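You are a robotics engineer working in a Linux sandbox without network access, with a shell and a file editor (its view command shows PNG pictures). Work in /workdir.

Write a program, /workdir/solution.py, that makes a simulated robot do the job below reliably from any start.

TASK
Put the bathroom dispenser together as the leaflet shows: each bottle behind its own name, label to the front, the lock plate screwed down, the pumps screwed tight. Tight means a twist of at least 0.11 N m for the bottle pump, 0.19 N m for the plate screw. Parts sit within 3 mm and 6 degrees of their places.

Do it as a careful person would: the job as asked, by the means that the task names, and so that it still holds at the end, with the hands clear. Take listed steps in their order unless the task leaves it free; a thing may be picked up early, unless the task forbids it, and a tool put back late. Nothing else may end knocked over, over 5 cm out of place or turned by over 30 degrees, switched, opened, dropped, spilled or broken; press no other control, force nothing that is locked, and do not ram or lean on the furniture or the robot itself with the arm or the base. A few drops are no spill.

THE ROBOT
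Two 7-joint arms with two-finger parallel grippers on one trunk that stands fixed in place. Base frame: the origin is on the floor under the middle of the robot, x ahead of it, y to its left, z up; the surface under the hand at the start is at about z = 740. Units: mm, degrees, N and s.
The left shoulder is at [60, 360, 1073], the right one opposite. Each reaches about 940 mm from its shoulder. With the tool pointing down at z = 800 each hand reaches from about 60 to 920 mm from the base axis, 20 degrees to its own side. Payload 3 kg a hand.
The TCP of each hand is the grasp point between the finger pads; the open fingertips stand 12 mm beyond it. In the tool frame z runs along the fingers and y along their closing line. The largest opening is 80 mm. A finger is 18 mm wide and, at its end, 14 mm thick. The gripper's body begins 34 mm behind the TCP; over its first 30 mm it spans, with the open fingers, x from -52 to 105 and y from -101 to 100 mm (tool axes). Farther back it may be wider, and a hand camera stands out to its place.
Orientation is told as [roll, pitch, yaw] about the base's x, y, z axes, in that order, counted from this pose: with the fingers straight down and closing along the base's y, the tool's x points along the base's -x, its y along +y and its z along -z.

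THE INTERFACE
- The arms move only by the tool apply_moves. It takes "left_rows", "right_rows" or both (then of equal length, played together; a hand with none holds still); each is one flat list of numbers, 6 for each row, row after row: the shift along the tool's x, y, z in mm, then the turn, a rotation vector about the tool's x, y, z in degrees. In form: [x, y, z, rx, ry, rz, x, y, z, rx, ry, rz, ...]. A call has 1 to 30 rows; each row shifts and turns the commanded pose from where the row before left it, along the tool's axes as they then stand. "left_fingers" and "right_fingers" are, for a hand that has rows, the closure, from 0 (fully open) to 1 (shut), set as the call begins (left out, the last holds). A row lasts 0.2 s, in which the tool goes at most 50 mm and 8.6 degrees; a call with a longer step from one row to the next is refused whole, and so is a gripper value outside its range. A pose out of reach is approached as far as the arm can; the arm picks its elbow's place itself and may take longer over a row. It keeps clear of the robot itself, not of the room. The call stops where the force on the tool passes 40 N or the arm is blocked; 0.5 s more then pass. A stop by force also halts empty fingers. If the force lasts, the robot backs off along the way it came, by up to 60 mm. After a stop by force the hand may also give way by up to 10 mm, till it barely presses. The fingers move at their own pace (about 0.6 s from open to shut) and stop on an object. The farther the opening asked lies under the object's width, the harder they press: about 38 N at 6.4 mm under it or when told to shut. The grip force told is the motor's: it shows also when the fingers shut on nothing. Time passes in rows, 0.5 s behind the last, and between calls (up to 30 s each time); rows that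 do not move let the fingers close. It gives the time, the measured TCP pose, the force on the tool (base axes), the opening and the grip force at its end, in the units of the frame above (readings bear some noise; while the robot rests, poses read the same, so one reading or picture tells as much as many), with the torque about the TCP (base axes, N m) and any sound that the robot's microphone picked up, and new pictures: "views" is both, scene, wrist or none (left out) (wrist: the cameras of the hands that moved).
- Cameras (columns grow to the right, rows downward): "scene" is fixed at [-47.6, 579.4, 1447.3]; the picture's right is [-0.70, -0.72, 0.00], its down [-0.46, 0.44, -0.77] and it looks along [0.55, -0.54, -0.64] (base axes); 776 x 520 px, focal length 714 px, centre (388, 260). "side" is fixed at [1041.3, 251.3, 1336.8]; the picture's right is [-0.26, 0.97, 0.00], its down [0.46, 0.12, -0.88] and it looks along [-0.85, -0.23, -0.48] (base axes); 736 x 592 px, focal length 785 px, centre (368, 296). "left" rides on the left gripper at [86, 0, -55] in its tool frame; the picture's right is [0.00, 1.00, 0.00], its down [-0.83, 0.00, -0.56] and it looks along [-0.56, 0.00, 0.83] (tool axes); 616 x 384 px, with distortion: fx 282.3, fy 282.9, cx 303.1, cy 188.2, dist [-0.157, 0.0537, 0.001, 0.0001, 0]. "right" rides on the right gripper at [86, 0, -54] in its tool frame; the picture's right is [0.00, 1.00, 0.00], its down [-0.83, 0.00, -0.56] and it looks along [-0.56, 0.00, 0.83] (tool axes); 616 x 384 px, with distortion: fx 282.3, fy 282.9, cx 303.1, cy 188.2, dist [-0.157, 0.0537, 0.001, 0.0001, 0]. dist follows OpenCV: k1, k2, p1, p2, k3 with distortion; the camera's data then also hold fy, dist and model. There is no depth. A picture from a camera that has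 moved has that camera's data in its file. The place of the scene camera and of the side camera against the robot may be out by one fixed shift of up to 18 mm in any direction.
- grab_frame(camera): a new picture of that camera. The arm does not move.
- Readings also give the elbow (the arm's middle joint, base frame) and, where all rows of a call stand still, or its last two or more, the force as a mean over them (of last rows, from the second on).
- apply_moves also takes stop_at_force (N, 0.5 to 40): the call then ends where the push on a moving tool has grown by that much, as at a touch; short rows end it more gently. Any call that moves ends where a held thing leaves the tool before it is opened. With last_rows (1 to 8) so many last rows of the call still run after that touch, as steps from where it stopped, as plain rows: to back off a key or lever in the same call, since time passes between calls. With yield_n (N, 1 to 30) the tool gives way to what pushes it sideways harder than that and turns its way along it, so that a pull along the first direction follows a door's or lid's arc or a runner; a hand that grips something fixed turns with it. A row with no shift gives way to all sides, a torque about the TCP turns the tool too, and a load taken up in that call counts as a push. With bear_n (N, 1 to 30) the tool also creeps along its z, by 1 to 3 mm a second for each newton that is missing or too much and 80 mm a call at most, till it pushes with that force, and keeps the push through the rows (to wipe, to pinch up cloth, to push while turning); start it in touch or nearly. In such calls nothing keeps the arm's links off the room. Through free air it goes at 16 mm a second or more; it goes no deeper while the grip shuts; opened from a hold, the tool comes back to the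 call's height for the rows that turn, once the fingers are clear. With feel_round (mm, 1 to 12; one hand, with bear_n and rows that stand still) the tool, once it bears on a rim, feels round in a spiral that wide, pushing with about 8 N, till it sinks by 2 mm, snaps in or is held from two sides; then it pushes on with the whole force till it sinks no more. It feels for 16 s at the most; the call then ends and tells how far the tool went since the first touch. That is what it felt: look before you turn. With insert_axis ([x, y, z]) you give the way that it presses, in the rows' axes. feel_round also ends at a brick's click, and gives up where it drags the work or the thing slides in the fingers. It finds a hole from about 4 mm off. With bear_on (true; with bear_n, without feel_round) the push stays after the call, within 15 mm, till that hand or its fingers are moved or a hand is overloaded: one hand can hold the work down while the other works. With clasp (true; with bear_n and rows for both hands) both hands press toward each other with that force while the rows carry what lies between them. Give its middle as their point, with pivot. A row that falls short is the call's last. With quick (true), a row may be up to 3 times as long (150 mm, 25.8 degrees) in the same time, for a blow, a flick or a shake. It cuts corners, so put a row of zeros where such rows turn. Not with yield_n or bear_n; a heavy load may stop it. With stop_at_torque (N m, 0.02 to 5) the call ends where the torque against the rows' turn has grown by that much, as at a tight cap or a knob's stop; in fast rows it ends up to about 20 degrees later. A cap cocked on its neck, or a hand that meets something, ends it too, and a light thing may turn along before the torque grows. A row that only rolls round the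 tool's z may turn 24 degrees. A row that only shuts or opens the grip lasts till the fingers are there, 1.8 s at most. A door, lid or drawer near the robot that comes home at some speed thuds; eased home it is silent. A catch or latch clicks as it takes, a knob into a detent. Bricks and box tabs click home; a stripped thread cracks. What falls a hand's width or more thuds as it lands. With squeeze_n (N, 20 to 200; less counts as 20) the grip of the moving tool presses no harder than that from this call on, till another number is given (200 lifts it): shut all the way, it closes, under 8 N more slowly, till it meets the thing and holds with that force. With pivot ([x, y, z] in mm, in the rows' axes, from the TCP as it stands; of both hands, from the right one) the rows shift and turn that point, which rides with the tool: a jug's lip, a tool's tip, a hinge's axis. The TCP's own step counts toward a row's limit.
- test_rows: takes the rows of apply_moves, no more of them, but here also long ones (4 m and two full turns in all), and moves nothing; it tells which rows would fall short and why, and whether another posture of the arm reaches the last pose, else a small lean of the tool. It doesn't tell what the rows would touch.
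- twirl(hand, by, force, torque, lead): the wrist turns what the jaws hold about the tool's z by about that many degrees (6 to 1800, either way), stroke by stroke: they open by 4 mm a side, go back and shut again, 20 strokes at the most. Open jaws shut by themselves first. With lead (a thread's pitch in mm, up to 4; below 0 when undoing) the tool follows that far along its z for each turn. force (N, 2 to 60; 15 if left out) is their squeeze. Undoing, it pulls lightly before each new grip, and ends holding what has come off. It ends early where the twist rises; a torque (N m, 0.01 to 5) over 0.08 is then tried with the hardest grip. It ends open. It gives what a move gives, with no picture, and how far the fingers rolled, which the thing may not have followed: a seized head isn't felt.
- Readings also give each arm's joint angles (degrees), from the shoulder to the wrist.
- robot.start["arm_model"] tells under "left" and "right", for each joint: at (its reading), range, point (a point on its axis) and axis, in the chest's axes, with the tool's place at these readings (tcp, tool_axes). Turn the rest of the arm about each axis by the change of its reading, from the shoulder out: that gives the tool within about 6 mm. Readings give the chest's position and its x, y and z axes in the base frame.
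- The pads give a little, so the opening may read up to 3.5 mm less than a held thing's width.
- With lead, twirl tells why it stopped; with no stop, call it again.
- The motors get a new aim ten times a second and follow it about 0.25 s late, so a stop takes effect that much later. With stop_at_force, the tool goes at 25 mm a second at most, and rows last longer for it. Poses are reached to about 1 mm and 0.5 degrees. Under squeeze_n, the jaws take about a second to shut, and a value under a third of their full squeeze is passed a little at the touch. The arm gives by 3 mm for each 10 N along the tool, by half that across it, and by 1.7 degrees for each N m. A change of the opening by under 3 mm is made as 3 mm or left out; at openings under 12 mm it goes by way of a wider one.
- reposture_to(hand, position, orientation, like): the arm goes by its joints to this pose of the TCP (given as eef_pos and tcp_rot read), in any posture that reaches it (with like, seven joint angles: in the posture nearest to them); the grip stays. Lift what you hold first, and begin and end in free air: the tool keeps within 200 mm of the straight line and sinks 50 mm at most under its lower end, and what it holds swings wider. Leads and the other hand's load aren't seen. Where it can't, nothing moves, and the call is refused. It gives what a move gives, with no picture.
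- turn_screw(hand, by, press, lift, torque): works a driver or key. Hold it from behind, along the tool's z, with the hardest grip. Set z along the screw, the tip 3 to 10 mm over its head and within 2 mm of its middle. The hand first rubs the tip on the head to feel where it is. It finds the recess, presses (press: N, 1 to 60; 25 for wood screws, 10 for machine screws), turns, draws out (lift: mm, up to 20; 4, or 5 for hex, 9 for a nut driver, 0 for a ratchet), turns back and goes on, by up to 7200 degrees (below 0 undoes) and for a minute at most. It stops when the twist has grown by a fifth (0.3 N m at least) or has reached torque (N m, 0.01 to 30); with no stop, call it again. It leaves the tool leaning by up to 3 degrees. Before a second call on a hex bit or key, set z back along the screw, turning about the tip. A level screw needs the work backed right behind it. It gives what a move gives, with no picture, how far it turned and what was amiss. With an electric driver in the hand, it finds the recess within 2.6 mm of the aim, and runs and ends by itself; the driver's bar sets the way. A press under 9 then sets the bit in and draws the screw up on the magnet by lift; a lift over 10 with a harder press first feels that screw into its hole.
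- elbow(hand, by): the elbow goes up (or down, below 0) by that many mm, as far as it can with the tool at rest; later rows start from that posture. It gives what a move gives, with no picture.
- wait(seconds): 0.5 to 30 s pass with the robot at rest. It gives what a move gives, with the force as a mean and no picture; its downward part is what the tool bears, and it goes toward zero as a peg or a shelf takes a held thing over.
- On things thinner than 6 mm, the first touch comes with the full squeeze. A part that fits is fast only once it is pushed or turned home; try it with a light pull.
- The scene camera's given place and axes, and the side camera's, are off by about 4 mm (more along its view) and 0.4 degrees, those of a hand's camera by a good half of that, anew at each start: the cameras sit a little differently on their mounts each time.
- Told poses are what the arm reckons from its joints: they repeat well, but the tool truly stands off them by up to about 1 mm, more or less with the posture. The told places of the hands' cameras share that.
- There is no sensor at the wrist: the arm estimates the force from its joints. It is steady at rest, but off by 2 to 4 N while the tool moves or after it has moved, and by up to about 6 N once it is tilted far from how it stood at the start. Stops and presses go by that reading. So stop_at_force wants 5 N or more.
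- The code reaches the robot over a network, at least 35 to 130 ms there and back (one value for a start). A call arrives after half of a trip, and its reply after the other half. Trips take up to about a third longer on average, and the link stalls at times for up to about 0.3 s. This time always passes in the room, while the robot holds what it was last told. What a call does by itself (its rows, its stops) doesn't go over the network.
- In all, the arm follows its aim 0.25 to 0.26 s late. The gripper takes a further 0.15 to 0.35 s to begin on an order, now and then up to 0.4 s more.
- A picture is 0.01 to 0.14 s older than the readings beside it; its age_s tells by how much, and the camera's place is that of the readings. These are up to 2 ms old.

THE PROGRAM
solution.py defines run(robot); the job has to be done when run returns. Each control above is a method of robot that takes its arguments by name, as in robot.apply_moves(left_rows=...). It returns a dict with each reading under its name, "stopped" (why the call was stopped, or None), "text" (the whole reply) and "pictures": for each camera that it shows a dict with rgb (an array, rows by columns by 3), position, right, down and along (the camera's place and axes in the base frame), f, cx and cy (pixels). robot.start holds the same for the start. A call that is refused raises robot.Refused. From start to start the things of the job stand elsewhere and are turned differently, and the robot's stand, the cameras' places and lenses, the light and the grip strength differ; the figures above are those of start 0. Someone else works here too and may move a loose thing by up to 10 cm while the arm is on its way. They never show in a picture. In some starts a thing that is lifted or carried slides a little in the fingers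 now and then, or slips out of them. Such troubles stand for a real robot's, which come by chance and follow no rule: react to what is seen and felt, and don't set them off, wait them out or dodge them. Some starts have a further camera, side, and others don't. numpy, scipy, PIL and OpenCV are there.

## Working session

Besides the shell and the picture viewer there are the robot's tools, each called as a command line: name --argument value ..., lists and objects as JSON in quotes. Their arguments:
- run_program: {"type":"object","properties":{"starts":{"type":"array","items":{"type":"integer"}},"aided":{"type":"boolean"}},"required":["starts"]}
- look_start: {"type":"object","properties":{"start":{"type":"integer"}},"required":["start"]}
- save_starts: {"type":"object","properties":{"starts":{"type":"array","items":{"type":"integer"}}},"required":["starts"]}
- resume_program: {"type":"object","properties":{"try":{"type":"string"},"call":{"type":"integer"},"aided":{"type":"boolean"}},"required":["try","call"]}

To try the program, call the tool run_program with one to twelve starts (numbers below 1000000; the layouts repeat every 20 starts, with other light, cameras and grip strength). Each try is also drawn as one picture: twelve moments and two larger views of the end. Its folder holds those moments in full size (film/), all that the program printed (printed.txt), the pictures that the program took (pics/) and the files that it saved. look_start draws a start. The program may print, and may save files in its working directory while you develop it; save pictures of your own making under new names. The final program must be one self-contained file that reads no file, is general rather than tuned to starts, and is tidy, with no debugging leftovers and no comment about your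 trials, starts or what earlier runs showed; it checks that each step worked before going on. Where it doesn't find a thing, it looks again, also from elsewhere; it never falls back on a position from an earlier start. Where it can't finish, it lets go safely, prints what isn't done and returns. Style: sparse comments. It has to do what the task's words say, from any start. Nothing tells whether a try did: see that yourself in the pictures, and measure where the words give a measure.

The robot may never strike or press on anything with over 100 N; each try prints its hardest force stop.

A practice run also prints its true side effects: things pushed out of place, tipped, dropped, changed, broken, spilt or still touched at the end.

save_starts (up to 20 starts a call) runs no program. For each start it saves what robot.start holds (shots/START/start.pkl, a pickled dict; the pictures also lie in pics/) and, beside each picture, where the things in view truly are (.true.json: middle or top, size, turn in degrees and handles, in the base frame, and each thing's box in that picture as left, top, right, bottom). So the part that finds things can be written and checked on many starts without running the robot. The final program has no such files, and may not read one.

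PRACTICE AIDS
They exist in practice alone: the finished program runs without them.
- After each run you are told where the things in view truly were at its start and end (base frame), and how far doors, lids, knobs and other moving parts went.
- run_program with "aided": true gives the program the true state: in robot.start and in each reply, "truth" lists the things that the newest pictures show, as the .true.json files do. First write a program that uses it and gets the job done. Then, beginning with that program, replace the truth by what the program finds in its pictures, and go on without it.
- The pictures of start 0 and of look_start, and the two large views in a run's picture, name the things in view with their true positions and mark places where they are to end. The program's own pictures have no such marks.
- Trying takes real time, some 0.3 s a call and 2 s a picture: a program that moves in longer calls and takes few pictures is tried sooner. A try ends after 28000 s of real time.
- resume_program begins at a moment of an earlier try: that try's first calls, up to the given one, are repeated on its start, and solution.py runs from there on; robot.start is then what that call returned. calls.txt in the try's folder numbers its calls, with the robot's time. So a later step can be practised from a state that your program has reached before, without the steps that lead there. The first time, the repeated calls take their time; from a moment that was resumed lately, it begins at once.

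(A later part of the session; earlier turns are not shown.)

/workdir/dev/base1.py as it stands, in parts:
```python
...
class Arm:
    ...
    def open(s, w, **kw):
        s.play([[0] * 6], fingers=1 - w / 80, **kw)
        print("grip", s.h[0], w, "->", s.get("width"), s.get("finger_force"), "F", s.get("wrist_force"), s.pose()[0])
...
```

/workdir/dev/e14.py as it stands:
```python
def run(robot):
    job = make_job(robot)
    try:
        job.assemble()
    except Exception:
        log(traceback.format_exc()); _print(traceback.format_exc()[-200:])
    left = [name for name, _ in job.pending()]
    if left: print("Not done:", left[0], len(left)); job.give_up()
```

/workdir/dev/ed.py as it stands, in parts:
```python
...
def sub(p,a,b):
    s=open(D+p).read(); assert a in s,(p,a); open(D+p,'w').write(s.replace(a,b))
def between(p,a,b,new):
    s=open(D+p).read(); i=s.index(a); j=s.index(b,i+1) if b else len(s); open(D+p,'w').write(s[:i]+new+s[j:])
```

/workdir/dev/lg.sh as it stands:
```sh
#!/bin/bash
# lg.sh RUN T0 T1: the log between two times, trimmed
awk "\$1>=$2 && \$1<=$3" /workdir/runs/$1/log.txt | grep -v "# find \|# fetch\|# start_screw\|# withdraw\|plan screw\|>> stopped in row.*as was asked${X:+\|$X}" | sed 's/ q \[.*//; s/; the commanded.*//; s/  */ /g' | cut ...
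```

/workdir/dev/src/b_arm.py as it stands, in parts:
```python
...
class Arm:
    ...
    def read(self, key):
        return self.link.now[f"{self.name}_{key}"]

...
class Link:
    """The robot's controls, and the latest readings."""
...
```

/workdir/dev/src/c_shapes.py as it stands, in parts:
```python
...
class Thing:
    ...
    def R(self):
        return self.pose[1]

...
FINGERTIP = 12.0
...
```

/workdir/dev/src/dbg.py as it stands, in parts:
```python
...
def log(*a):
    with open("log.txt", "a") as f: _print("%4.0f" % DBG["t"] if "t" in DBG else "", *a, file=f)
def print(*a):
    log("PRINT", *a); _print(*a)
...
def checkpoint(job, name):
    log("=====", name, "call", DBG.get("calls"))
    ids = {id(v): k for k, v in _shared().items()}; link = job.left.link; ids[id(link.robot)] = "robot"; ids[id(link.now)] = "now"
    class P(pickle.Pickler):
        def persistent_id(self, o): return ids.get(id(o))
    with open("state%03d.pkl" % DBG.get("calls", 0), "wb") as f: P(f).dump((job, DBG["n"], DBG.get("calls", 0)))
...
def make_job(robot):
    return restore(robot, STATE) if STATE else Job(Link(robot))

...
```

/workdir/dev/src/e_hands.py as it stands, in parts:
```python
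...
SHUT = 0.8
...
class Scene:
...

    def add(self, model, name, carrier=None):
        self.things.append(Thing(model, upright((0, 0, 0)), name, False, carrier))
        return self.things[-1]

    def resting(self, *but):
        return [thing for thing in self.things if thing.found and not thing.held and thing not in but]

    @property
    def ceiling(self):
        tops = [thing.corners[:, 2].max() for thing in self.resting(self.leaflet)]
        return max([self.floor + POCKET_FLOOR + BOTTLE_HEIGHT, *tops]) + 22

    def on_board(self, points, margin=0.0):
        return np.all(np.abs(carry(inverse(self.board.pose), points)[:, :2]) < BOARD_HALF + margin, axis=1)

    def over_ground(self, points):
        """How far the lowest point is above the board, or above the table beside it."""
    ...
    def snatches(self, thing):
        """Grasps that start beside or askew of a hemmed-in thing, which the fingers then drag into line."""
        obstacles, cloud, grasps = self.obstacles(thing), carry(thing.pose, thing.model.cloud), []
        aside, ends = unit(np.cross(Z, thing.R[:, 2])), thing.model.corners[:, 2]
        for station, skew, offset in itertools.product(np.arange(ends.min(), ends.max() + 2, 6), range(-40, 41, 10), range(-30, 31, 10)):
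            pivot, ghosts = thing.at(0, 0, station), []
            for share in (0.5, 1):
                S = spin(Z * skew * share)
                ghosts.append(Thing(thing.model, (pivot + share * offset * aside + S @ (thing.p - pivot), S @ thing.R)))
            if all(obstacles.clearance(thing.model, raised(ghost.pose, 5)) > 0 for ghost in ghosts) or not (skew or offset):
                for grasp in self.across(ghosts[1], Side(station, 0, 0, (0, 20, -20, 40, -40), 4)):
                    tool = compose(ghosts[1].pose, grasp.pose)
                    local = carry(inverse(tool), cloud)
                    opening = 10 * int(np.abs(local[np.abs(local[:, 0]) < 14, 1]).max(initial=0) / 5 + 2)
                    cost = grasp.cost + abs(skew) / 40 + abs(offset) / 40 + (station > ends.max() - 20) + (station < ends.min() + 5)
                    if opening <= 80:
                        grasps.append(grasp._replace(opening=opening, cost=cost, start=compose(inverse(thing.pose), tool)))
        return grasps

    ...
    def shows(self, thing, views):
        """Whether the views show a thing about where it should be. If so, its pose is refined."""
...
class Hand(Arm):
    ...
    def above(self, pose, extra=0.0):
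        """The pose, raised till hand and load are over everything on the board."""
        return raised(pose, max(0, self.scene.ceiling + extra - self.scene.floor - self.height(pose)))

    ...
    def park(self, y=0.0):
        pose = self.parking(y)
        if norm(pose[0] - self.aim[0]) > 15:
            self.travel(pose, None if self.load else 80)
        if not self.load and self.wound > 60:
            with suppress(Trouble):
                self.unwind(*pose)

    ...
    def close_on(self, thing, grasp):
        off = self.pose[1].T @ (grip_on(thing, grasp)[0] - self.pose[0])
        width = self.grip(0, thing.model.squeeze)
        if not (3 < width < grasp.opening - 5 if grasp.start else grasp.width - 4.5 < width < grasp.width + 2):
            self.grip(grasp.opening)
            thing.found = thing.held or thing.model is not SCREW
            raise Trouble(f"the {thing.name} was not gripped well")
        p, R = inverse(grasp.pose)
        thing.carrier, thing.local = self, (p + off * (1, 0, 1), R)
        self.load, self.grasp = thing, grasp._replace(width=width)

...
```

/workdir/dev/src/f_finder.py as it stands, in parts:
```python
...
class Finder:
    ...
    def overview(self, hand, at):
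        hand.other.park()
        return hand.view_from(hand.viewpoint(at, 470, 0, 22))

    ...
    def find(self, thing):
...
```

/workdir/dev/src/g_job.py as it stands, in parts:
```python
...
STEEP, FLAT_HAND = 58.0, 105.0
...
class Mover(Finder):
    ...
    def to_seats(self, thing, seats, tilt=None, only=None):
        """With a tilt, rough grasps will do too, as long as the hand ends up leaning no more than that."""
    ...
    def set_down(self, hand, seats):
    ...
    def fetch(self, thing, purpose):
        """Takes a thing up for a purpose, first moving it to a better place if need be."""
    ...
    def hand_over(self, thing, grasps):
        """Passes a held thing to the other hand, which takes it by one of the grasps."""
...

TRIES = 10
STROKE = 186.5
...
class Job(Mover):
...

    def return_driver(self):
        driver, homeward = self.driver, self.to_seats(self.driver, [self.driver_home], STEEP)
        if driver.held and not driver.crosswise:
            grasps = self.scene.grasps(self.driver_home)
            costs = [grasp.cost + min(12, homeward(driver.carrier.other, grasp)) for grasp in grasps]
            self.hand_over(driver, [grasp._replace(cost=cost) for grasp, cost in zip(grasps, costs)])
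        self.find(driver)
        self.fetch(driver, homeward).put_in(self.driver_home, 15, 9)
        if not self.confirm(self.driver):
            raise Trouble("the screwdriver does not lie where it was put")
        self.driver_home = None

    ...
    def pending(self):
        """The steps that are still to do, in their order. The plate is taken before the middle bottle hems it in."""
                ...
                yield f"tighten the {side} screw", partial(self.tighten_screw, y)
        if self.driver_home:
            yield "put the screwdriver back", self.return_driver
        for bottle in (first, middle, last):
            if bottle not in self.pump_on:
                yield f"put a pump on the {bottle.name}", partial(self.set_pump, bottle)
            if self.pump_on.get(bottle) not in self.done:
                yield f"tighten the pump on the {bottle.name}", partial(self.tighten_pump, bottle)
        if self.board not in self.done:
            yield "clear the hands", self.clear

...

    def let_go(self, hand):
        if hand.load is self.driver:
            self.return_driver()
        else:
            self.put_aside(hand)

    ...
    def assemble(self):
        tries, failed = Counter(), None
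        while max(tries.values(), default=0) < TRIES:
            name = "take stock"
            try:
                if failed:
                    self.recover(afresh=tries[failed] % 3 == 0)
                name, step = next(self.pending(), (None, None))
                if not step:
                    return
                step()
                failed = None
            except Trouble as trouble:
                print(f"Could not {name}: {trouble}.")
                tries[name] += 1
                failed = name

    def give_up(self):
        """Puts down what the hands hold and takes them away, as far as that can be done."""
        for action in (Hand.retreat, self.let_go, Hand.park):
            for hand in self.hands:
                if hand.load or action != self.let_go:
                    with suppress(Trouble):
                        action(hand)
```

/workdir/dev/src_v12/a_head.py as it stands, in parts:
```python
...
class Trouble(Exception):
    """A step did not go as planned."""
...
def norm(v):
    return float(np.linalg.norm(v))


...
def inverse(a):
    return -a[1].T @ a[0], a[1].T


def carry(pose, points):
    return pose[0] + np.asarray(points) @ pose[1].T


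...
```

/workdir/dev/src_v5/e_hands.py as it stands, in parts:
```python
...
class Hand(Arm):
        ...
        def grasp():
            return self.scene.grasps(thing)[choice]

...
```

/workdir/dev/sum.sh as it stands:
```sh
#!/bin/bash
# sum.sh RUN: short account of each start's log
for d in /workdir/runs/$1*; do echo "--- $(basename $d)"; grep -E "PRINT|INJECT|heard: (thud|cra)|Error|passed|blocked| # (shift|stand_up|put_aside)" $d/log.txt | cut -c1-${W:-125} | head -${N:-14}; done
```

View /workdir/runs/053_start84/v084.png

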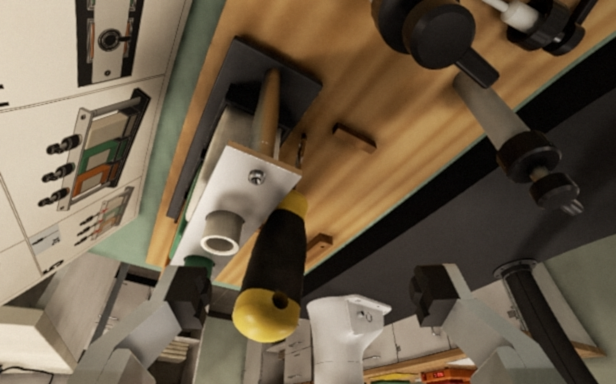

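```bash
cd /workdir; X="settle\| view \|is_caught\|fit holder\|nudge" W=135 dev/lg.sh 053_start84 1470 1640 | grep -v "=====\|low way\|# hover" | head -40; echo; N=12 W=130 dev/sum.sh 053_start87
```

```text
1472 sink -> False r [378.3 -69.8 977.8] [-0.6, -60.7, 115.6] F [1.9, -1.4, 1.2] Tz 0.15 w 49.9
1474 close_on -> None r [378.3 -69.9 977.8] [-0.5, -60.7, 115.6] F [2.0, -1.2, 1.2] Tz 0.15 w 23.7
1486 >> heard: thud
1486 >> stopped in row 13 (right hand): the held thing left the tool
1486 PRINT Could not put the screwdriver back: the right arm was stopped: stopped in row 13 (right hand): the held thing left the tool
1502 # return_driver call 817
1514 # spot screwdriver call 823
1514 fit screwdrive m0.68 v138,139,140 [260.8 29.5 766.5] yaw -84.1 tilt 92.8 d [ 0. -2.3 0. ] 0.1 | err -5.8 0.1 -1.5 tyaw 9 tilt 79
1514 fit screwdrive m0.73 v138,139,140 [261.4 29.7 768.7] yaw -84.3 tilt 93.4 d [-10.3 -0.5 -14.1] 13.4 | err -5.5 0.4 -0.3 tyaw 9 tilt
1514 fit screwdrive m0.74 v138,139,140 [261.5 29.8 768.6] yaw -84.4 tilt 93.4 d [ 4.9 -0.5 14.7] 14.6 | err -5.5 0.4 -0.4 tyaw 9 tilt 7
1524 fit screwdrive m0.84 v141 [261.2 28.5 766.5] yaw -84.4 tilt 92.8 d [ 0.5 -1. 0. ] 0.3 | err -5.9 -0.9 -1.5 tyaw 9 tilt 79
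1524 # pick screwdriver call 825
1531 fit screwdrive m0.67 v142 [260.7 31.4 766.5] yaw -83.9 tilt 92.8 d [-0.5 2.9 0. ] 0.5 | err -5.6 2.1 -1.5 tyaw 9 tilt 79
1533 fit screwdrive m0.68 v143 [262.6 31.1 766.5] yaw -84.4 tilt 92.8 d [ 1.9 -0.3 0. ] 0.5 | err -4.5 1.7 -1.5 tyaw 9 tilt 79
1533 fit screwdrive m0.69 v143 [262.6 31.1 766.5] yaw -84.4 tilt 92.8 d [ 1.9 -0.3 0. ] 0.5 | err -4.5 1.7 -1.5 tyaw 9 tilt 79
1537 sink -> False r [271.5 -60.3 764.6] [-0.2, 17.4, 95.3] F [0.9, -0.7, 0.7] Tz 0.18 w 49.6
1538 close_on -> None r [271.5 -60.3 764.6] [-0.1, 17.4, 95.3] F [0.3, -0.8, 0.8] Tz 0.2 w 23.4
1542 fit screwdrive m0.67 v144 [275.7 47.4 798.1] yaw -89.7 tilt 100.1 d [-0.2 5.4 6.6] 7.5 HELD | err -4.7 9.0 -7.7 tyaw 4 tilt 79
1544 fit screwdrive m0.66 v145 [276.7 42.1 785.2] yaw -89.8 tilt 94.7 d [-0.1 -0.4 2.9] 1.7 HELD | err -4.9 7.4 -9.1 tyaw 4 tilt 80
1544 fit screwdrive m0.70 v145 [276.7 45.2 787.6] yaw -89.7 tilt 98.8 d [0. 2.7 5.3] 5.8 HELD | err -4.7 11.4 -14.0 tyaw 4 tilt 80
1550 sink -> True r [277.6 -53.8 764.6] [-0.2, 26.4, 90.5] F [0.6, -2.0, -1.0] Tz 0.13 w 23.4
1550 lower -> -6.1 r [277.6 -53.8 764.6] [-0.2, 26.4, 90.5] F [0.6, -2.0, -1.0] Tz 0.13 w 23.4
1550 PRINT Could not put the screwdriver back: the screwdriver does not come to rest in its place.
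1558 >> stopped in row 8 (right hand): the held thing left the tool
1558 # find_load call 849
1559 fit screwdrive m0.08 v146 [276.2 42.5 852.7] yaw -90.3 tilt 95.7 d [-0.2 -0.7 -0.2] 3.1 HELD | err 18.7 15.0 77.5 tyaw 12 tilt 0
1559 fit screwdrive m0.17 v146 [276.1 43.2 866.4] yaw -90.2 tilt 99.5 d [-0.1 -2.1 -0.2] 1.4 HELD | err 18.8 16.6 84.6 tyaw 12 tilt 0
1559 fit screwdrive m0.22 v146 [276. 49.9 861.6] yaw -90.5 tilt 103.3 d [-0.2 3.8 1. ] 2.7 HELD | err 18.2 24.7 73.1 tyaw 12 tilt 0
1567 PRINT Could not take stock: the screwdriver slipped in the fingers.
1580 # return_driver call 863
1592 # spot screwdriver call 869
1592 fit screwdrive m0.32 v148,149,150 [ 229.2 -149.4 766.5] yaw 86.5 tilt 92.8 d [-7. -3.7 0. ] 3.5 | err -21.5 26.3 -3.5 tyaw 12 tilt
1592 fit screwdrive m0.39 v148,149,150 [ 264.1 -147.4 766.5] yaw 99.5 tilt 92.8 d [11.9 -5.7 0. ] 0.5 | err -9.7 27.1 -3.5 tyaw 12 tilt
1592 fit screwdrive m0.45 v148,149,150 [ 248.1 -180.3 768.7] yaw 76.4 tilt 76.8 d [-17.3 -1.1 -13.2] 13.1 | err 14.4 -9.7 26.9 tyaw 12 
1613 # spot screwdriver call 875
1613 fit screwdrive m0.28 v151,152,153 [ 224.3 -145.3 766.5] yaw 84.8 tilt 92.8 d [-7.1 -1.2 0. ] 2.2 | err -23.4 30.1 -3.5 tyaw 12 til
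1613 fit screwdrive m0.42 v151,152,153 [249.6 -63.1 755.4] yaw 97.0 tilt 78.1 d [-14.1 16.7 -26.5] 6.8 | err -19.6 109.9 11.5 tyaw 12 t
1613 fit screwdrive m0.44 v151,152,153 [265.7 -64.6 764.9] yaw 158.4 tilt 100.9 d [ -3. 15.2 -17.8] 6.8 | err -84.4 46.3 -19.5 tyaw 12 
1636 # spot screwdriver call 881
1636 fit screwdrive m0.49 v154,155,156 [249.7 -66.8 766.5] yaw 95.6 tilt 92.8 d [-4.8 0.7 0. ] 6.4 | err -17.2 108.6 -3.5 tyaw 12 tilt 

--- 053_start87
1346 # stand_up pump   call 815
1346 # shift pump  call 815
1388 PRINT Could not put a pump on the shampoo bottle: the pump was not gripped well.
1427 # stand_up pump   call 845
1427 # shift pump  call 845
1474 PRINT Could not put a pump on the shampoo bottle: the pump was not gripped well.
1506 # stand_up pump   call 877
1506 # shift pump  call 877
1566 PRINT Could not put a pump on the shampoo bottle: the pump slipped in the fingers.
1616 # stand_up pump   call 920
```

```bash
cd /workdir; X="settle\| view \|is_caught\|fit holder\|nudge" W=135 dev/lg.sh 053_start84 1636 1790 | grep -v "=====\|low way\|# hover" | head -24; echo; X="settle\| view \|is_caught\|fit holder\|nudge\|fit nozzle\|fit None" W=135 dev/lg.sh 053_start87 1335 1680 | grep -v "=====\|low way\|# hover" | head -52
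```

```text
1636 # spot screwdriver call 881
1636 fit screwdrive m0.49 v154,155,156 [249.7 -66.8 766.5] yaw 95.6 tilt 92.8 d [-4.8 0.7 0. ] 6.4 | err -17.2 108.6 -3.5 tyaw 12 tilt 
1636 fit screwdrive m0.75 v154,155,156 [235.3 26.8 766.5] yaw -78.5 tilt 92.8 d [-3.4 -5.3 0. ] 2.5 | err -1.3 0.9 -3.5 tyaw 12 tilt 0
1641 fit screwdrive m0.78 v157 [236.2 27. 766.5] yaw -78.5 tilt 92.8 d [0.9 0.3 0. ] 0.1 | err -0.6 1.2 -3.5 tyaw 12 tilt 0
1641 # pick screwdriver call 883
1645 fit screwdrive m0.84 v158 [236.2 28.2 766.5] yaw -79.1 tilt 92.8 d [0. 1.2 0. ] 0.5 | err -1.5 2.1 -3.5 tyaw 12 tilt 0
1648 fit screwdrive m0.73 v159 [236.1 27.6 766.5] yaw -78.6 tilt 92.8 d [-0.1 -0.5 0. ] 0.5 | err -0.8 1.7 -3.5 tyaw 12 tilt 0
1651 sink -> False r [254.5 -62.6 764. ] [-0.2, 17.3, 101.2] F [-0.4, -1.5, -1.0] Tz 0.3 w 49.6
1653 close_on -> None r [254.3 -62.4 764.1] [0.1, 17.3, 101.4] F [-0.9, -1.8, -0.3] Tz 0.09 w 26.4
1657 fit screwdrive m0.75 v160 [277.2 42.4 795.7] yaw -89.9 tilt 96.0 d [-0. 0.2 4. ] 3.1 HELD | err -1.6 2.0 -4.9 tyaw 0 tilt 0
1661 fit screwdrive m0.68 v161 [276.6 44.1 784.6] yaw -89.7 tilt 96.6 d [-0. 2.3 3.1] 3.7 HELD | err -2.0 4.8 -9.1 tyaw 1 tilt 3
1661 fit screwdrive m0.71 v161 [276.4 50.9 786.6] yaw -89.8 tilt 102.9 d [-0.2 9.1 5.1] 10.0 HELD | err -2.2 13.4 -18.2 tyaw 1 tilt 3
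1666 sink -> True r [277.9 -52.6 764.5] [0.1, 24.0, 90.7] F [-0.4, -1.9, -0.6] Tz 0.05 w 26.4
1666 lower -> -3.5 r [277.9 -52.6 764.5] [0.1, 24.0, 90.7] F [-0.4, -1.9, -0.6] Tz 0.05 w 26.4
1672 fit screwdrive m0.76 v162 [275.5 38.6 763. ] yaw -88.7 tilt 92.8 d [-1.3 -3.8 0. ] 1.0 | err -1.2 1.8 -7.0 tyaw 2 tilt 0
1672 # set_pump lotion bottle call 906
1672 plan pump ('0.11', 'right', 'yaw -180') 0.1s
1672 plan pump None 0.0s
1672 plan pump ('0.76', 'left', 'yaw 0') 0.1s
1675 fit pump m0.61 v163 [ 437.9 -224.2 862.7] yaw 0.2 tilt 0.0 d [-0. -0.2 -0. ] 0.0 | err -0.6 2.8 0.2 tyaw 22 tilt 0
1681 fit pump m0.55 v164,165 [ 437.4 -224.7 862.7] yaw 0.2 tilt 0.0 d [-0.5 -0.5 -0. ] 0.0 | err -1.1 2.2 0.2 tyaw 22 tilt 0
1681 @ lag 21.8 | err -0.7 -0.2 0.2 tyaw 22 tilt 0
1681 plan pump ('0.13', 'right', 'yaw -158') 0.1s
1681 # pick pump call 912

1336 fit pump m0.88 v128 [ 434.9 -369.7 766.7] yaw -30.5 tilt 90.0 d [-0.1 0.1 0. ] 0.1 | err -0.1 0.5 -0.0 tyaw 149 tilt 90
1346 fit pump m0.88 v129,130,131 [ 434.9 -370.1 766.7] yaw -30.7 tilt 90.0 d [ 0. -0.4 0. ] 0.2 | err -0.0 0.2 -0.0 tyaw 149 tilt 90
1346 @ lag -0.1 | err -0.0 0.2 -0.0 tyaw 149 tilt 90
1346 # stand_up pump call 815
1346 plan pump None 0.0s
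1346 # shift pump call 815
1346 # pick pump call 815
1379 fit pump m0.88 v132 [ 435.1 -370.3 766.7] yaw -30.7 tilt 90.0 d [ 0.2 -0.2 0. ] 0.0 | err 0.1 -0.1 -0.0 tyaw 149 tilt 90
1381 fit pump m0.78 v133 [ 434.7 -370.2 766.7] yaw -30.9 tilt 90.0 d [-0.4 0. 0. ] 0.2 | err -0.1 0.1 -0.0 tyaw 149 tilt 90
1384 sink -> False r [ 445.6 -416.7 769.7] [0.2, 20.1, -68.4] F [0.6, 1.4, -0.2] Tz 0.18 w 49.8
1388 PRINT Could not put a pump on the shampoo bottle: the pump was not gripped well.
1406 # set_pump shampoo bottle call 836
1406 plan pump None 0.0s
1409 fit pump m0.80 v135 [ 435. -369.9 766.7] yaw -30.7 tilt 90.0 d [0.3 0.3 0. ] 0.1 | err 0.0 0.3 -0.0 tyaw 149 tilt 90
1427 fit pump m0.90 v136,137,138 [ 434.8 -370.1 766.7] yaw -30.6 tilt 90.0 d [-0.2 -0.1 0. ] 0.2 | err -0.2 0.1 -0.0 tyaw 149 tilt 90
1427 @ lag -0.8 | err -0.2 0.1 -0.1 tyaw 149 tilt 90
1427 # stand_up pump call 845
1427 plan pump None 0.0s
1427 # shift pump call 845
1427 # pick pump call 845
1463 @ elbow right [ 60. -40. -75. 146. -24. 59. -104.] 1328.9 -> [ 31. -16. -45. 147. 6. 55. -128.] 1393.1
1464 fit pump m0.81 v139 [ 435.2 -369.6 766.7] yaw -30.7 tilt 90.0 d [0.4 0.5 0. ] 0.1 | err 0.2 0.6 -0.1 tyaw 149 tilt 90
1466 fit pump m0.81 v140 [ 434.7 -369.3 766.7] yaw -30.5 tilt 90.0 d [-0.4 0.3 0. ] 0.2 | err -0.3 0.8 -0.1 tyaw 149 tilt 90
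1471 sink -> False r [ 447.8 -415.8 770.5] [0.1, -19.6, 112.0] F [0.6, 2.6, -1.4] Tz 0.23 w 48.9
1474 PRINT Could not put a pump on the shampoo bottle: the pump was not gripped well.
1491 # set_pump shampoo bottle call 869
1491 plan pump None 0.0s
1494 fit pump m0.93 v142 [ 434.7 -369.8 766.7] yaw -30.5 tilt 90.0 d [-0.1 -0.5 0. ] 0.0 | err -0.4 0.3 -0.1 tyaw 149 tilt 90
1506 fit pump m0.87 v143,144,145 [ 434.9 -369.9 766.7] yaw -30.5 tilt 90.0 d [ 0.2 -0.1 0. ] 0.0 | err -0.2 0.2 -0.1 tyaw 149 tilt 90
1506 @ lag -0.8 | err -0.2 0.1 -0.2 tyaw 149 tilt 90
1506 # stand_up pump call 877
1506 plan pump None 0.0s
1506 # shift pump call 877
1506 # pick pump call 877
1538 fit pump m0.93 v146 [ 435.3 -370. 766.7] yaw -30.8 tilt 90.0 d [ 0.5 -0.1 0. ] 0.3 | err 0.4 0.2 -0.2 tyaw 149 tilt 90
1540 fit pump m0.73 v147 [ 435.1 -370.4 766.7] yaw -30.9 tilt 90.0 d [-0.2 -0.4 0. ] 0.2 | err 0.2 -0.1 -0.2 tyaw 149 tilt 90
1544 sink -> False r [ 460.6 -390.8 769.8] [0.1, 40.0, -35.6] F [0.4, 3.1, -1.3] Tz 0.27 w 70.2
1547 close_on -> None r [ 461.1 -391.1 769.7] [0.1, 39.9, -35.6] F [-0.9, 3.7, -2.1] Tz 0.11 w 19.9
1548 # set_down right call 887
1564 sink -> False r [388.9 150.5 772.1] [0.1, 40.2, 90.2] F [1.4, 2.0, 0.2] Tz 0.21 w 19.9
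1566 sink -> True r [389.5 153.1 771.7] [-0.3, 40.0, 90.0] F [2.9, 4.0, 4.1] Tz 0.09 w 14.6
1566 PRINT Could not put a pump on the shampoo bottle: the pump slipped in the fingers.
1586 # set_pump shampoo bottle call 905
1602 # spot pump call 912
1602 fit pump m0.10 v149,150,151 [515.8 -31.1 905.7] yaw 0.0 tilt 0.0 d [ 3.1 -1.3 0. ] 0.0 | err 3.3 68.9 6.2 tyaw -1 tilt 0
1602 fit pump m0.79 v149,150,151 [397. 104. 766.7] yaw 117.3 tilt 90.0 d [-2.7 -2.1 0. ] 3.3 | err 11.3 5.5 -1.0 tyaw -63 tilt 90
1602 fit pump m0.84 v149,150,151 [397. 103.8 766.7] yaw 117.3 tilt 90.0 d [-2.7 -2.2 0. ] 3.3 | err 0.9 0.0 -1.0 tyaw -63 tilt 90
1606 fit pump m0.91 v152 [396.9 103.8 766.7] yaw 117.1 tilt 90.0 d [-0.1 -0.1 0. ] 0.2 | err 0.7 -0.1 -1.0 tyaw -63 tilt 90
1616 fit pump m0.79 v153,154,155 [396.9 104.1 766.7] yaw 117.3 tilt 90.0 d [-0.1 0.3 0. ] 0.2 | err 0.7 0.3 -1.0 tyaw -63 tilt 90
1616 @ lag 12.5 | err 0.3 0.1 0.3 tyaw -63 tilt 90
1616 # stand_up pump call 920
1616 plan pump ('1.50', 'right', 'yaw 117 z-3 lean45 open50') 0.2s
```

View /workdir/runs/053_start84/film.png

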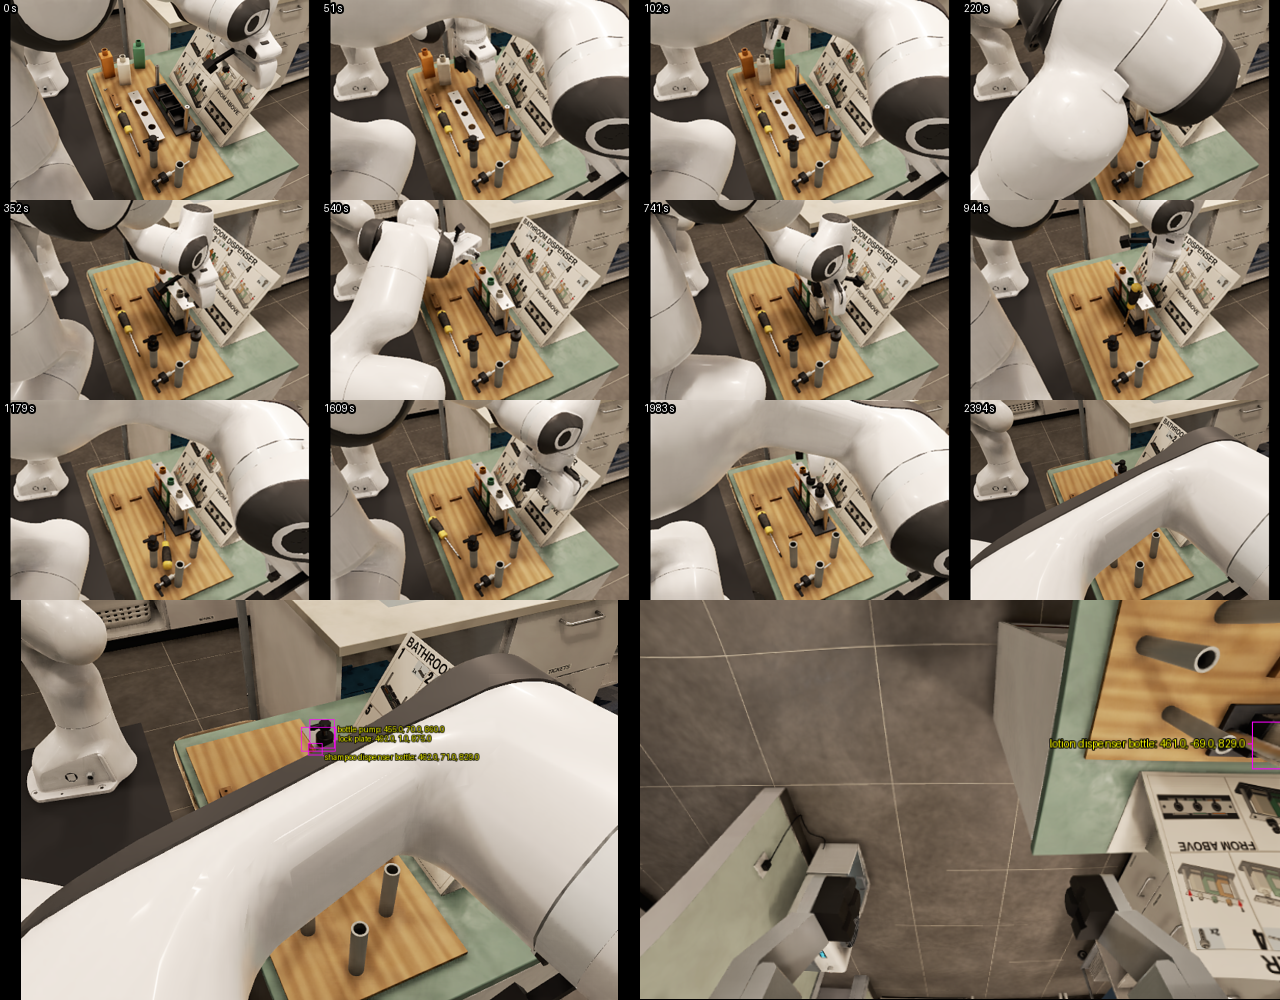

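```bash
cd /workdir; for r in runs/051_* runs/053_*; do echo -n "$r "; grep "fit screwdrive" $r/log.txt | tail -1 | sed 's/.*\[\(.*\)\] yaw\(.*\) d .*| err/\1 \2 err/' | tr -s ' ' | cut -c1-110; done; sed -n '/^PUMP_/,/^NOZZLE/p' dev/src/c_shapes.py | cut -c1-220
```

```text
runs/051_start72  472.5 -288.4 779.4 107.7 tilt 97.0 err -2.3 -2.0 -1.0 tyaw -165 tilt 65
runs/051_start73 375.1 -55.6 768.8 -89.3 tilt 92.5 err 0.4 1.5 -0.6 tyaw 1 tilt 0
runs/051_start77 475.1 48.5 768.6 -88.1 tilt 93.2 err 0.5 0.8 -2.1 tyaw 2 tilt 0
runs/051_start78  429.3 -103.8 768.6 -90.4 tilt 92.7 err 0.5 1.3 -1.2 tyaw 0 tilt 0
runs/051_start79  427.6 -106.5 769.2 -89.3 tilt 92.9 err 1.9 1.6 -0.9 tyaw 0 tilt 22
runs/051_start80 328.1 94.6 768.3 -90.7 tilt 92.5 err -0.1 1.8 -1.2 tyaw 0 tilt 0
runs/051_start81 326.9 -55.7 769.3 -89.9 tilt 92.8 err 0.1 1.4 -0.8 tyaw 0 tilt 0
runs/051_start82 278.2 -57.3 769.2 -90.6 tilt 93.0 err 0.2 0.9 -1.0 tyaw -1 tilt 0
runs/053_start77 477.4 42.9 768.3 -89.7 tilt 92.9 err 0.0 2.1 -1.7 tyaw 1 tilt 0
runs/053_start83 273.4 -15.1 764.3 -87.8 tilt 93.3 err 1.3 1.1 -6.5 tyaw 1 tilt 22
runs/053_start84 275.5 38.6 763. -88.7 tilt 92.8 err -1.2 1.8 -7.0 tyaw 2 tilt 0
runs/053_start85 377.7 44.3 769. -90.6 tilt 92.6 err -0.3 1.4 -0.7 tyaw 0 tilt 0
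runs/053_start86 379.3 92.9 769.3 -90.8 tilt 92.6 err -0.3 1.0 -0.4 tyaw 0 tilt 0
runs/053_start87 327.4 -56.7 769.5 -89.9 tilt 92.8 err -0.4 0.4 -0.4 tyaw 1 tilt 0
runs/053_start88 377.6 -6.6 769.7 -90.2 tilt 92.9 err 0.3 1.6 -0.4 tyaw 0 tilt 0
runs/053_start89 426.9 -58.4 770. -89.8 tilt 93.0 err -2.7 0.7 3.7 tyaw 3 tilt 115
PUMP_STANDING, PUMP_LOOSE, PUMP_TIGHT = 3.0, 9.5, 3.0
PUMP_TUBE = 108.0
PUMP_PITCH, PUMP_TURNS = 3.0, 2
NOZZLE = Model([block((-29.5, -10), (-3.5, 3.5), (21, 28))])
```

```bash
cd /workdir; cp -r dev/src dev/src_v13; cat dev/res.sh; sed -n 1,170p dev/src/dbg.py | cut -c1-190 | sed -n '60,170p'
```

```text
#!/bin/bash
# res.sh RUN CALL [extra.py]: builds solution.py to resume from a checkpoint
cd /workdir; echo "STATE = '$(base64 -w0 runs/$1/state$(printf %03d $2).pkl)'" > /tmp/state.py; dev/mk.sh dev/src/dbg.py /tmp/state.py ${3:-dev/e14.py}
        def wrap_(f, name=name):
            def g(self, *a, **k):
                if not state: log("#", name, *[getattr(x, "name", "") for x in a], "call", DBG.get("calls"))
                r = f(self, *a, **k)
                if state: st(self, "  %s -> %s" % (name, np.round(r, 1) if isinstance(r, float) else r))
                return r
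            return g
        if hasattr(cls, name): setattr(cls, name, wrap_(getattr(cls, name)))
_init = Finder.__init__
def _i(self, link):
    DBG["job"] = self; _init(self, link)
Finder.__init__ = _i
_faces = Finder.faces
def _f(self, b, views):
    r = _faces(self, b, views); log("  faces", b.name, "yaw %.0f" % b.yaw, {k: round(v, 2) for k, v in r.items()}, vs_truth(b)); return r
Finder.faces = _f
traced(Finder, "survey", "calibrate", "find", "spot", "read_label", "read_tags")
traced(Hand, "pick", "push", "hover", "withdraw", "find_load")
traced(Hand, "close_on", "lower", "is_caught", state=True)
traced(Arm, "sink", "settle", state=True)
traced(Mover, "hand_over", "set_down", "fetch", "shift", "sweep", "gather", "shed", "shed", "stand_up", "put_aside")
traced(Job, "seat_bottle", "lay_plate", "take_plate", "take_driver", "return_driver", "start_screw", "run_down", "tighten_screw", "set_pump", "tighten_pump")
def describe(thing, g):
    p, R = grip_on(thing, g); s = "yaw %.0f" % swing_twist(R)[1]
    if g.rough: s += " z%.0f lean%.0f open%.0f" % (g.pose[0][2], np.degrees(np.arcsin(-g.pose[1][2, 2])), g.opening)
    if g.start: s += " skew%.0f off%.0f" % (norm(rotvec_of(g.start[1] @ g.pose[1].T)), norm(g.start[0] - g.pose[0]))
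    return s
_plan = Mover.plan
def _p(self, thing, *a, **k):
    t0 = _time.process_time(); r = _plan(self, thing, *a, **k)
    if len(a) > 1 or k: return r
    log("  plan", thing.name, r and ("%.2f" % r.cost, r.hand.name, describe(thing, r.grasp)), "%.1fs" % (_time.process_time() - t0)); return r
Mover.plan = _p

import io, base64
def _shared():
    d = {k: v for k, v in globals().items() if isinstance(v, (type, Model)) and getattr(v, "__module__", None) == Job.__module__ or isinstance(v, Model)}
    d.update({"B" + k: v for k, v in BOTTLES.items()}); return d
def checkpoint(job, name):
    log("=====", name, "call", DBG.get("calls"))
    ids = {id(v): k for k, v in _shared().items()}; link = job.left.link; ids[id(link.robot)] = "robot"; ids[id(link.now)] = "now"
    class P(pickle.Pickler):
        def persistent_id(self, o): return ids.get(id(o))
    with open("state%03d.pkl" % DBG.get("calls", 0), "wb") as f: P(f).dump((job, DBG["n"], DBG.get("calls", 0)))
def restore(robot, blob):
    d = dict(_shared(), robot=robot, now=robot.start)
    class U(pickle.Unpickler):
        def persistent_load(self, k): return d[k]
    job, DBG["n"], DBG["calls"] = U(io.BytesIO(base64.b64decode(blob))).load(); DBG["job"] = job
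    for t in job.scene.things: t.__dict__.setdefault("phantoms", [])
    for h in job.hands: h.__dict__.setdefault("misses", []); h.__dict__.setdefault("strained", False)
    job.__dict__.setdefault("proud", {s: 0 for s in job.__dict__.get("snug", ())}); job.__dict__.setdefault("redone", Counter())
    if job.driver_home: job.driver_home.model = DRIVER
    return job
_pending = Job.pending
def _pe(self):
    for name, step in _pending(self):
        yield name, (lambda name=name, step=step: (checkpoint(self, name), step()))
Job.pending = _pe
def after(cls, name, fn):
    f = getattr(cls, name)
    def g(self, *a, **k):
        r = f(self, *a, **k); fn(self, r, *a); return r
    setattr(cls, name, g)
after(Job, "feel_head", lambda j, r, h, s, y: log("proud %.1f" % r, vs_truth(s)))
after(Job, "turn_pump", lambda j, r, h, p, a: log("@ stroke", h.name[0], "%.0f left %.0f" % (a, j.to_turn[p]), r if r is None else "twist %.2f" % r))
after(Finder, "read_nozzle", lambda j, r, p: log("@ lag %.1f" % r, vs_truth(p)))
after(Job, "stroke", lambda j, r, h, idle: log("@ drive", h.name[0], r, "idle %.2f" % idle, vs_truth(min(j.screws, key=lambda s: norm(s.p - h.pose[0])))))
after(Arm, "nudge", lambda h, r, *a: log("@ nudge %.2f" % r))
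_re = Arm.raise_elbow
def _r(self):
    n, q, e = DBG.get("calls"), self.read("joint angles"), self.read("elbow"); _re(self)
    if DBG.get("calls") != n: log("@ elbow", self.name, np.round(q), e[2], "->", np.round(self.read("joint angles")), self.read("elbow")[2])
Arm.raise_elbow = _r
_uw = Arm.unwind
def _u(self, *a):
    q = self.read("joint angles"); _uw(self, *a); log("@ unwind", self.name, np.round(q), "->", np.round(self.read("joint angles")), np.round(self.pose[0]))
Arm.unwind = _u
after(Arm, "hoist", lambda h, r, *a: st(h, "hoist"))
_go = Arm.go
def _g(self, *goals, **k):
    if k.get("step") == 22.0: log("  low way", *[g[0] for g in goals])
    return _go(self, *goals, **k)
Arm.go = _g
STATE = None
def make_job(robot):
    return restore(robot, STATE) if STATE else Job(Link(robot))

# fault injection: DROPS = [(name, nth pick, travel mm)]
DROPS = []
_picks = Counter()
_close_on = Hand.close_on
def _co(self, thing, grasp):
    _close_on(self, thing, grasp)
    kind = thing.name.split()[-1]; _picks[kind] += 1
    DBG["drop" + self.name] = next((d for k, n, d in DROPS if k == kind and n == _picks[kind]), None)
Hand.close_on = _co
_play = Arm.play
def _pl(self, rows, opening=None, **options):
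    left = DBG.get("drop" + self.name)
    if left is None or not self.load or options: return _play(self, rows, opening, **options)
    run = np.cumsum([norm(r[:3]) for r in rows])
    if run[-1] < left:
        DBG["drop" + self.name] = left - run[-1]; return _play(self, rows, opening, **options)
    k = int(np.searchsorted(run, left)); DBG["drop" + self.name] = None
    if k > 1: _play(self, rows[:k - 1], opening)
    log("INJECT drop", self.load.name, self.load.middle)
    _play(self, (rows[max(k - 1, 0):] + [STILL] * 4)[:4], min(80, self.width + 14))
    _play(self, [STILL] * 4); _play(self, [STILL], 0); self.aim, self.aim_known = self.pose, False
    return "the held thing left the tool (injected)"
Arm.play = _pl
```

```bash
cd /workdir; cat > /tmp/e.py <<'EOF'
exec(open('/workdir/dev/ed.py').read())
sub('e_hands.py', "if not (3 < width < grasp.opening - 5 if", "if not (SHUT < width < grasp.opening - 5 if")
sub('e_hands.py', """                    local = carry(inverse(tool), cloud)
                    opening = 10 * int(np.abs(local[np.abs(local[:, 0]) < 14, 1]).max(initial=0) / 5 + 2)
                    cost = grasp.cost + abs(skew) / 40 + abs(offset) / 40 + (station > ends.max() - 20) + (station < ends.min() + 5)
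                    if opening <= 80:
""", """                    x, y, z = carry(inverse(tool), cloud).T
                    opening = 10 * int(np.abs(y[np.abs(x) < 14]).max(initial=0) / 5 + 2)
                    cost = grasp.cost + (abs(skew) + abs(offset)) / 40 + (station > ends.max() - 20) + (station < ends.min() + 5)
                    if opening <= 80 and all(np.any((np.abs(x - pad) < 3.5) & (z < FINGERTIP - 3)) for pad in (-3.5, 3.5)):
""")
between('g_job.py', "    def return_driver(self):", "    @property\n    def tip", '''    def driver_is_home(self):
        driver, home = self.driver, self.driver_home
        self.find(driver)
        return not driver.held and norm(driver.middle - home.middle) < 20 and driver.R[:, 2] @ home.R[:, 2] > 0.98

    def return_driver(self):
        driver, homeward = self.driver, self.to_seats(self.driver, [self.driver_home], STEEP)
        if driver.held and not driver.crosswise:
            grasps = self.scene.grasps(self.driver_home)
            costs = [grasp.cost + min(12, homeward(driver.carrier.other, grasp)) for grasp in grasps]
            self.hand_over(driver, [grasp._replace(cost=cost) for grasp, cost in zip(grasps, costs)])
        if not self.driver_is_home():
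            self.set_down(self.fetch(driver, homeward), [self.driver_home])
            driver.found = True
            if not self.driver_is_home():
                raise Trouble("the screwdriver does not lie where it was put")
        self.driver_home = None

''')
between('g_job.py', "        if self.board not in self.done:", "    def let_go", '''        if self.holder not in self.done:
            yield "look the dispenser over", self.look_over

    def look_over(self):
        """Takes both hands well away, and looks at the work from above."""
        views = [self.overview(self.right, self.holder.p)]
        if not self.scene.shows(self.plate, views):
            raise Trouble("the dispenser is not where it was")
        self.done.add(self.holder)

''')
sub('g_job.py', "TRIES = 10", "TRIES = 14")
sub('g_job.py', """            except Trouble as trouble:
                print(f"Could not {name}""", """            except Exception as trouble:
                print(f"Could not {name}""")
sub('g_job.py', """                    with suppress(Trouble):
                        action(hand)""", """                    with suppress(Exception):
                        action(hand)""")
sub('dbg.py', """        yield name, (lambda name=name, step=step: (checkpoint(self, name), step()))
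Job.pending = _pe""", """        yield name, (lambda name=name, step=step: (checkpoint(self, name), _tb(step)()))
def _tb(f):
    def g(*a, **k):
        try: return f(*a, **k)
        except Trouble: raise
        except Exception:
            log("PRINT BUG", traceback.format_exc()); raise
    return g
Job.pending = _pe; Job.recover = _tb(Job.recover)
_grip = Arm.grip
def _gr(self, opening, squeeze=None):
    w = _grip(self, opening, squeeze)
    if opening == 0 and squeeze and squeeze != 20 or opening == 0 and squeeze and sys._getframe(1).f_code.co_name == "close_on": log("  shut w", w)
    return w
import sys
Arm.grip = _gr""")
open('/workdir/dev/src/h_run.py', 'w').write('''

def run(robot):
    job = Job(Link(robot))
    job.assemble()
    undone = [name for name, _ in job.pending()]
    if undone:
        job.give_up()
        print(f"Not done: {'; '.join(undone)}.")
''')
EOF
python /tmp/e.py; cat dev/mk.sh; dev/res.sh 053_start89 396; grep -n "def between" -A8 dev/ed.py
```

```text
#!/bin/bash
# builds solution.py: sources, then the given extra files
cd /workdir; cat dev/src/[a-z]_*.py "$@" > solution.py; python3 -m py_compile solution.py && wc -l solution.py
2856 solution.py
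4:def between(p,a,b,new):
5-    s=open(D+p).read(); i=s.index(a); j=s.index(b,i+1) if b else len(s); open(D+p,'w').write(s[:i]+new+s[j:])
```

```bash
cd /workdir; cat > dev/e14.py <<'EOF'
UNTIL = None
_run = run
def run(robot):
    job = make_job(robot)
    if UNTIL:
        pend = job.pending
        job.pending = lambda: itertools.takewhile(lambda e: not e[0].startswith(UNTIL), pend())
    job.assemble()
    left = [name for name, _ in job.pending()]
    if left: print("Not done:", left[0], len(left)); job.give_up()
EOF
cat > dev/ru.sh <<'EOF'
#!/bin/bash
# ru.sh RUN CALL "until" [python line]
cd /workdir; (cat dev/e14.py; echo "UNTIL = '$3' or None"; echo "$4") > /tmp/x.py; dev/res.sh $1 $2 /tmp/x.py
EOF
chmod +x dev/ru.sh; dev/ru.sh 053_start89 396 "turn in the left"
```

```text
2860 solution.py
```

resume_program --try "053_start89" --call 396 --aided true

```text
start 89: the program ran to its end; ended at 839 s after 153 calls; force stops 0; side effects: none; picture: runs/054_start89/film.png
truly, at the start (base frame, mm): shampoo dispenser bottle middle [449.0, 175.0, 817.0], turned 82.0 degrees; shower gel dispenser bottle middle [598.0, 190.0, 817.0], turned -90.0 degrees; lotion dispenser bottle middle [518.0, 105.0, 817.0], turned -90.0 degrees; lock plate middle [508.0, -100.0, 764.0], turned -90.0 degrees; bottle pump middle [451.0, -305.0, 823.0], turned -90.0 degrees; bottle pump middle [491.0, -395.0, 823.0], turned -90.0 degrees; bottle pump middle [581.0, -325.0, 823.0], turned -90.0 degrees; plate screw middle [447.0, 88.0, 754.0], turned -56.0 degrees; plate screw middle [428.0, -15.0, 762.0], turned -90.0 degrees; cross screwdriver middle [428.0, -160.0, 765.0], turned -90.0 degrees; dispenser holder middle [613.0, -100.0, 811.0],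 turned -90.0 degrees; dispenser job board middle [528.0, -100.0, 800.0], turned -90.0 degrees; dispenser leaflet middle [785.0, -100.0, 873.0], turned -90.0 degrees
truly, at the end (base frame, mm): shampoo dispenser bottle middle [615.0, -30.0, 829.0], turned -90.0 degrees; shower gel dispenser bottle middle [614.0, -100.0, 829.0], turned -90.0 degrees; lotion dispenser bottle middle [613.0, -170.0, 829.0], turned -90.0 degrees; lock plate middle [615.0, -100.0, 875.0], turned -91.0 degrees; bottle pump middle [451.0, -305.0, 823.0], turned -90.0 degrees; bottle pump middle [491.0, -395.0, 823.0], turned -90.0 degrees; bottle pump middle [581.0, -325.0, 823.0], turned -90.0 degrees; plate screw middle [549.0, 52.0, 753.0], turned 130.0 degrees; plate screw middle [613.0, -223.0, 875.0], turned -109.0 degrees
Could not put in the left screw: Can't get local object 'run.<locals>.<lambda>'.
Could not put in the left screw: Can't get local object 'run.<locals>.<lambda>'.
Could not put in the left screw: Can't get local object 'run.<locals>.<lambda>'.
Could not put in the left screw: Can't get local object 'run.<locals>.<lambda>'.
Could not put in the left screw: Can't get local object 'run.<locals>.<lambda>'.
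Could not put in the left screw: Can't get local object 'run.<locals>.<lambda>'.
Could not put in the left screw: Can't get local object 'run.<locals>.<lambda>'.
Could not put in the left screw: Can't get local object 'run.<locals>.<lambda>'.
Could not put in the left screw: Can't get local object 'run.<locals>.<lambda>'.
Could not put in the left screw: Can't get local object 'run.<locals>.<lambda>'.
Could not put in the left screw: Can't get local object 'run.<locals>.<lambda>'.
Could not put in the left screw: Can't get local object 'run.<locals>.<lambda>'.
Could not put in the left screw: Can't get local object 'run.<locals>.<lambda>'.
Could not put in the left screw: Can't get local object 'run.<locals>.<lambda>'.
Not done: put in the left screw 1
```

```bash
cd /workdir; cat > dev/e14.py <<'EOF'
UNTIL = None
def run(robot):
    job = make_job(robot)
    if UNTIL:
        pend = Job.pending
        Job.pending = lambda self: itertools.takewhile(lambda e: not e[0].startswith(UNTIL), pend(self))
    job.assemble()
    left = [name for name, _ in job.pending()]
    if left: print("Not done:", left[0], len(left)); job.give_up()
EOF
dev/ru.sh 053_start89 396 "turn in the left"
```

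```text
2859 solution.py
```

resume_program --try "053_start89" --call 396 --aided true

```text
start 89: the program ran to its end; ended at 831 s after 72 calls; force stops 0; side effects: none; picture: runs/055_start89/film.png
truly, at the start (base frame, mm): shampoo dispenser bottle middle [449.0, 175.0, 817.0], turned 82.0 degrees; shower gel dispenser bottle middle [598.0, 190.0, 817.0], turned -90.0 degrees; lotion dispenser bottle middle [518.0, 105.0, 817.0], turned -90.0 degrees; lock plate middle [508.0, -100.0, 764.0], turned -90.0 degrees; bottle pump middle [451.0, -305.0, 823.0], turned -90.0 degrees; bottle pump middle [491.0, -395.0, 823.0], turned -90.0 degrees; bottle pump middle [581.0, -325.0, 823.0], turned -90.0 degrees; plate screw middle [447.0, 88.0, 754.0], turned -56.0 degrees; plate screw middle [428.0, -15.0, 762.0], turned -90.0 degrees; cross screwdriver middle [428.0, -160.0, 765.0], turned -90.0 degrees; dispenser holder middle [613.0, -100.0, 811.0], turned -90.0 degrees; dispenser job board middle [528.0, -100.0, 800.0], turned -90.0 degrees; dispenser leaflet middle [785.0, -100.0, 873.0], turned -90.0 degrees
truly, at the end (base frame, mm): shampoo dispenser bottle middle [614.0, -30.0, 829.0], turned -90.0 degrees; shower gel dispenser bottle middle [614.0, -100.0, 829.0], turned -90.0 degrees; lotion dispenser bottle middle [615.0, -170.0, 829.0], turned -90.0 degrees; lock plate middle [614.0, -99.0, 875.0], turned -89.0 degrees; bottle pump middle [451.0, -305.0, 823.0], turned -90.0 degrees; bottle pump middle [491.0, -395.0, 823.0], turned -90.0 degrees; bottle pump middle [581.0, -325.0, 823.0], turned -90.0 degrees; plate screw middle [614.0, 22.0, 878.0], turned -112.0 degrees; plate screw middle [615.0, -222.0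, 875.0], turned -109.0 degrees; dispenser holder middle [614.0, -100.0, 811.0], turned -90.0 degrees; dispenser job board middle [528.0, -100.0, 800.0], turned -90.0 degrees; dispenser leaflet middle [785.0, -100.0, 873.0], turned -90.0 degrees; cross screwdriver middle [428.0, -160.0, 765.0], turned -90.0 degrees; soap drawer job board middle [668.0, -100.0, 618.0], turned -90.0 degrees
```

```bash
cd /workdir; X="settle\| view \|is_caught\|fit \|area" W=135 dev/lg.sh 055_start89 690 1000 | grep -v "low way\|# hover" | head -30
```

```text
 709 # spot screw call 402
 718 # gather screw call 404
 722 # pick screw call 405
 734 sink -> False l [548.6 56.1 766.1] [-0.2, 49.9, 97.8] F [-0.1, -1.1, 2.4] Tz -0.19 w 32.0
 736 shut w 2.6
 736 close_on -> None l [548.2 56.6 766. ] [0.2, 50.1, 98.2] F [0.2, -1.2, 1.7] Tz -0.17 w 2.6
 737 # shed left call 417
 737 # shed left call 417
 751 sink -> True l [468. 140.7 771.5] [0.1, -0.1, -179.9] F [1.3, -1.2, 2.9] Tz -0.03 w 2.6
 769 # spot screw call 429
 778 # pick screw call 433
 792 sink -> False r [466. 138.9 764.8] [-0.1, 12.0, 173.0] F [1.4, 0.7, 0.5] Tz 0.19 w 20.0
 793 shut w 7.8
 793 close_on -> None r [466. 138.8 764.9] [0.3, 11.8, 172.7] F [1.6, 0.4, 0.4] Tz 0.21 w 7.8
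 809 sink -> True r [608.7 13.9 897.2] [-165.9, 89.6, 13.0] F [-0.1, -1.4, 1.7] Tz 0.24 w 7.8
 809 lower -> 0.3 r [608.7 13.9 897.2] [-165.9, 89.6, 13.0] F [-0.1, -1.4, 1.7] Tz 0.24 w 7.8
 818 sink -> True r [608.7 21.9 892.1] [151.3, 89.6, -29.9] F [0.7, 0.4, 0.2] Tz 0.21 w 7.8
 818 lower -> 2.2 r [608.7 21.9 892.1] [151.3, 89.6, -29.9] F [0.7, 0.4, 0.2] Tz 0.21 w 7.8
 826 >> the right tool went since the first touch: [-2.5, -0.3, -3.5]
 826 >> stopped in row 2 (right hand): it sank and bears again, or is held from two sides
 828 sink -> True r [606.1 22. 888.6] [-175.1, 88.9, 3.5] F [1.1, -1.2, -0.7] Tz 0.23 w 7.8
 828 lower -> -1.2 r [606.1 22. 888.6] [-175.1, 88.9, 3.5] F [1.1, -1.2, -0.7] Tz 0.23 w 7.8
```

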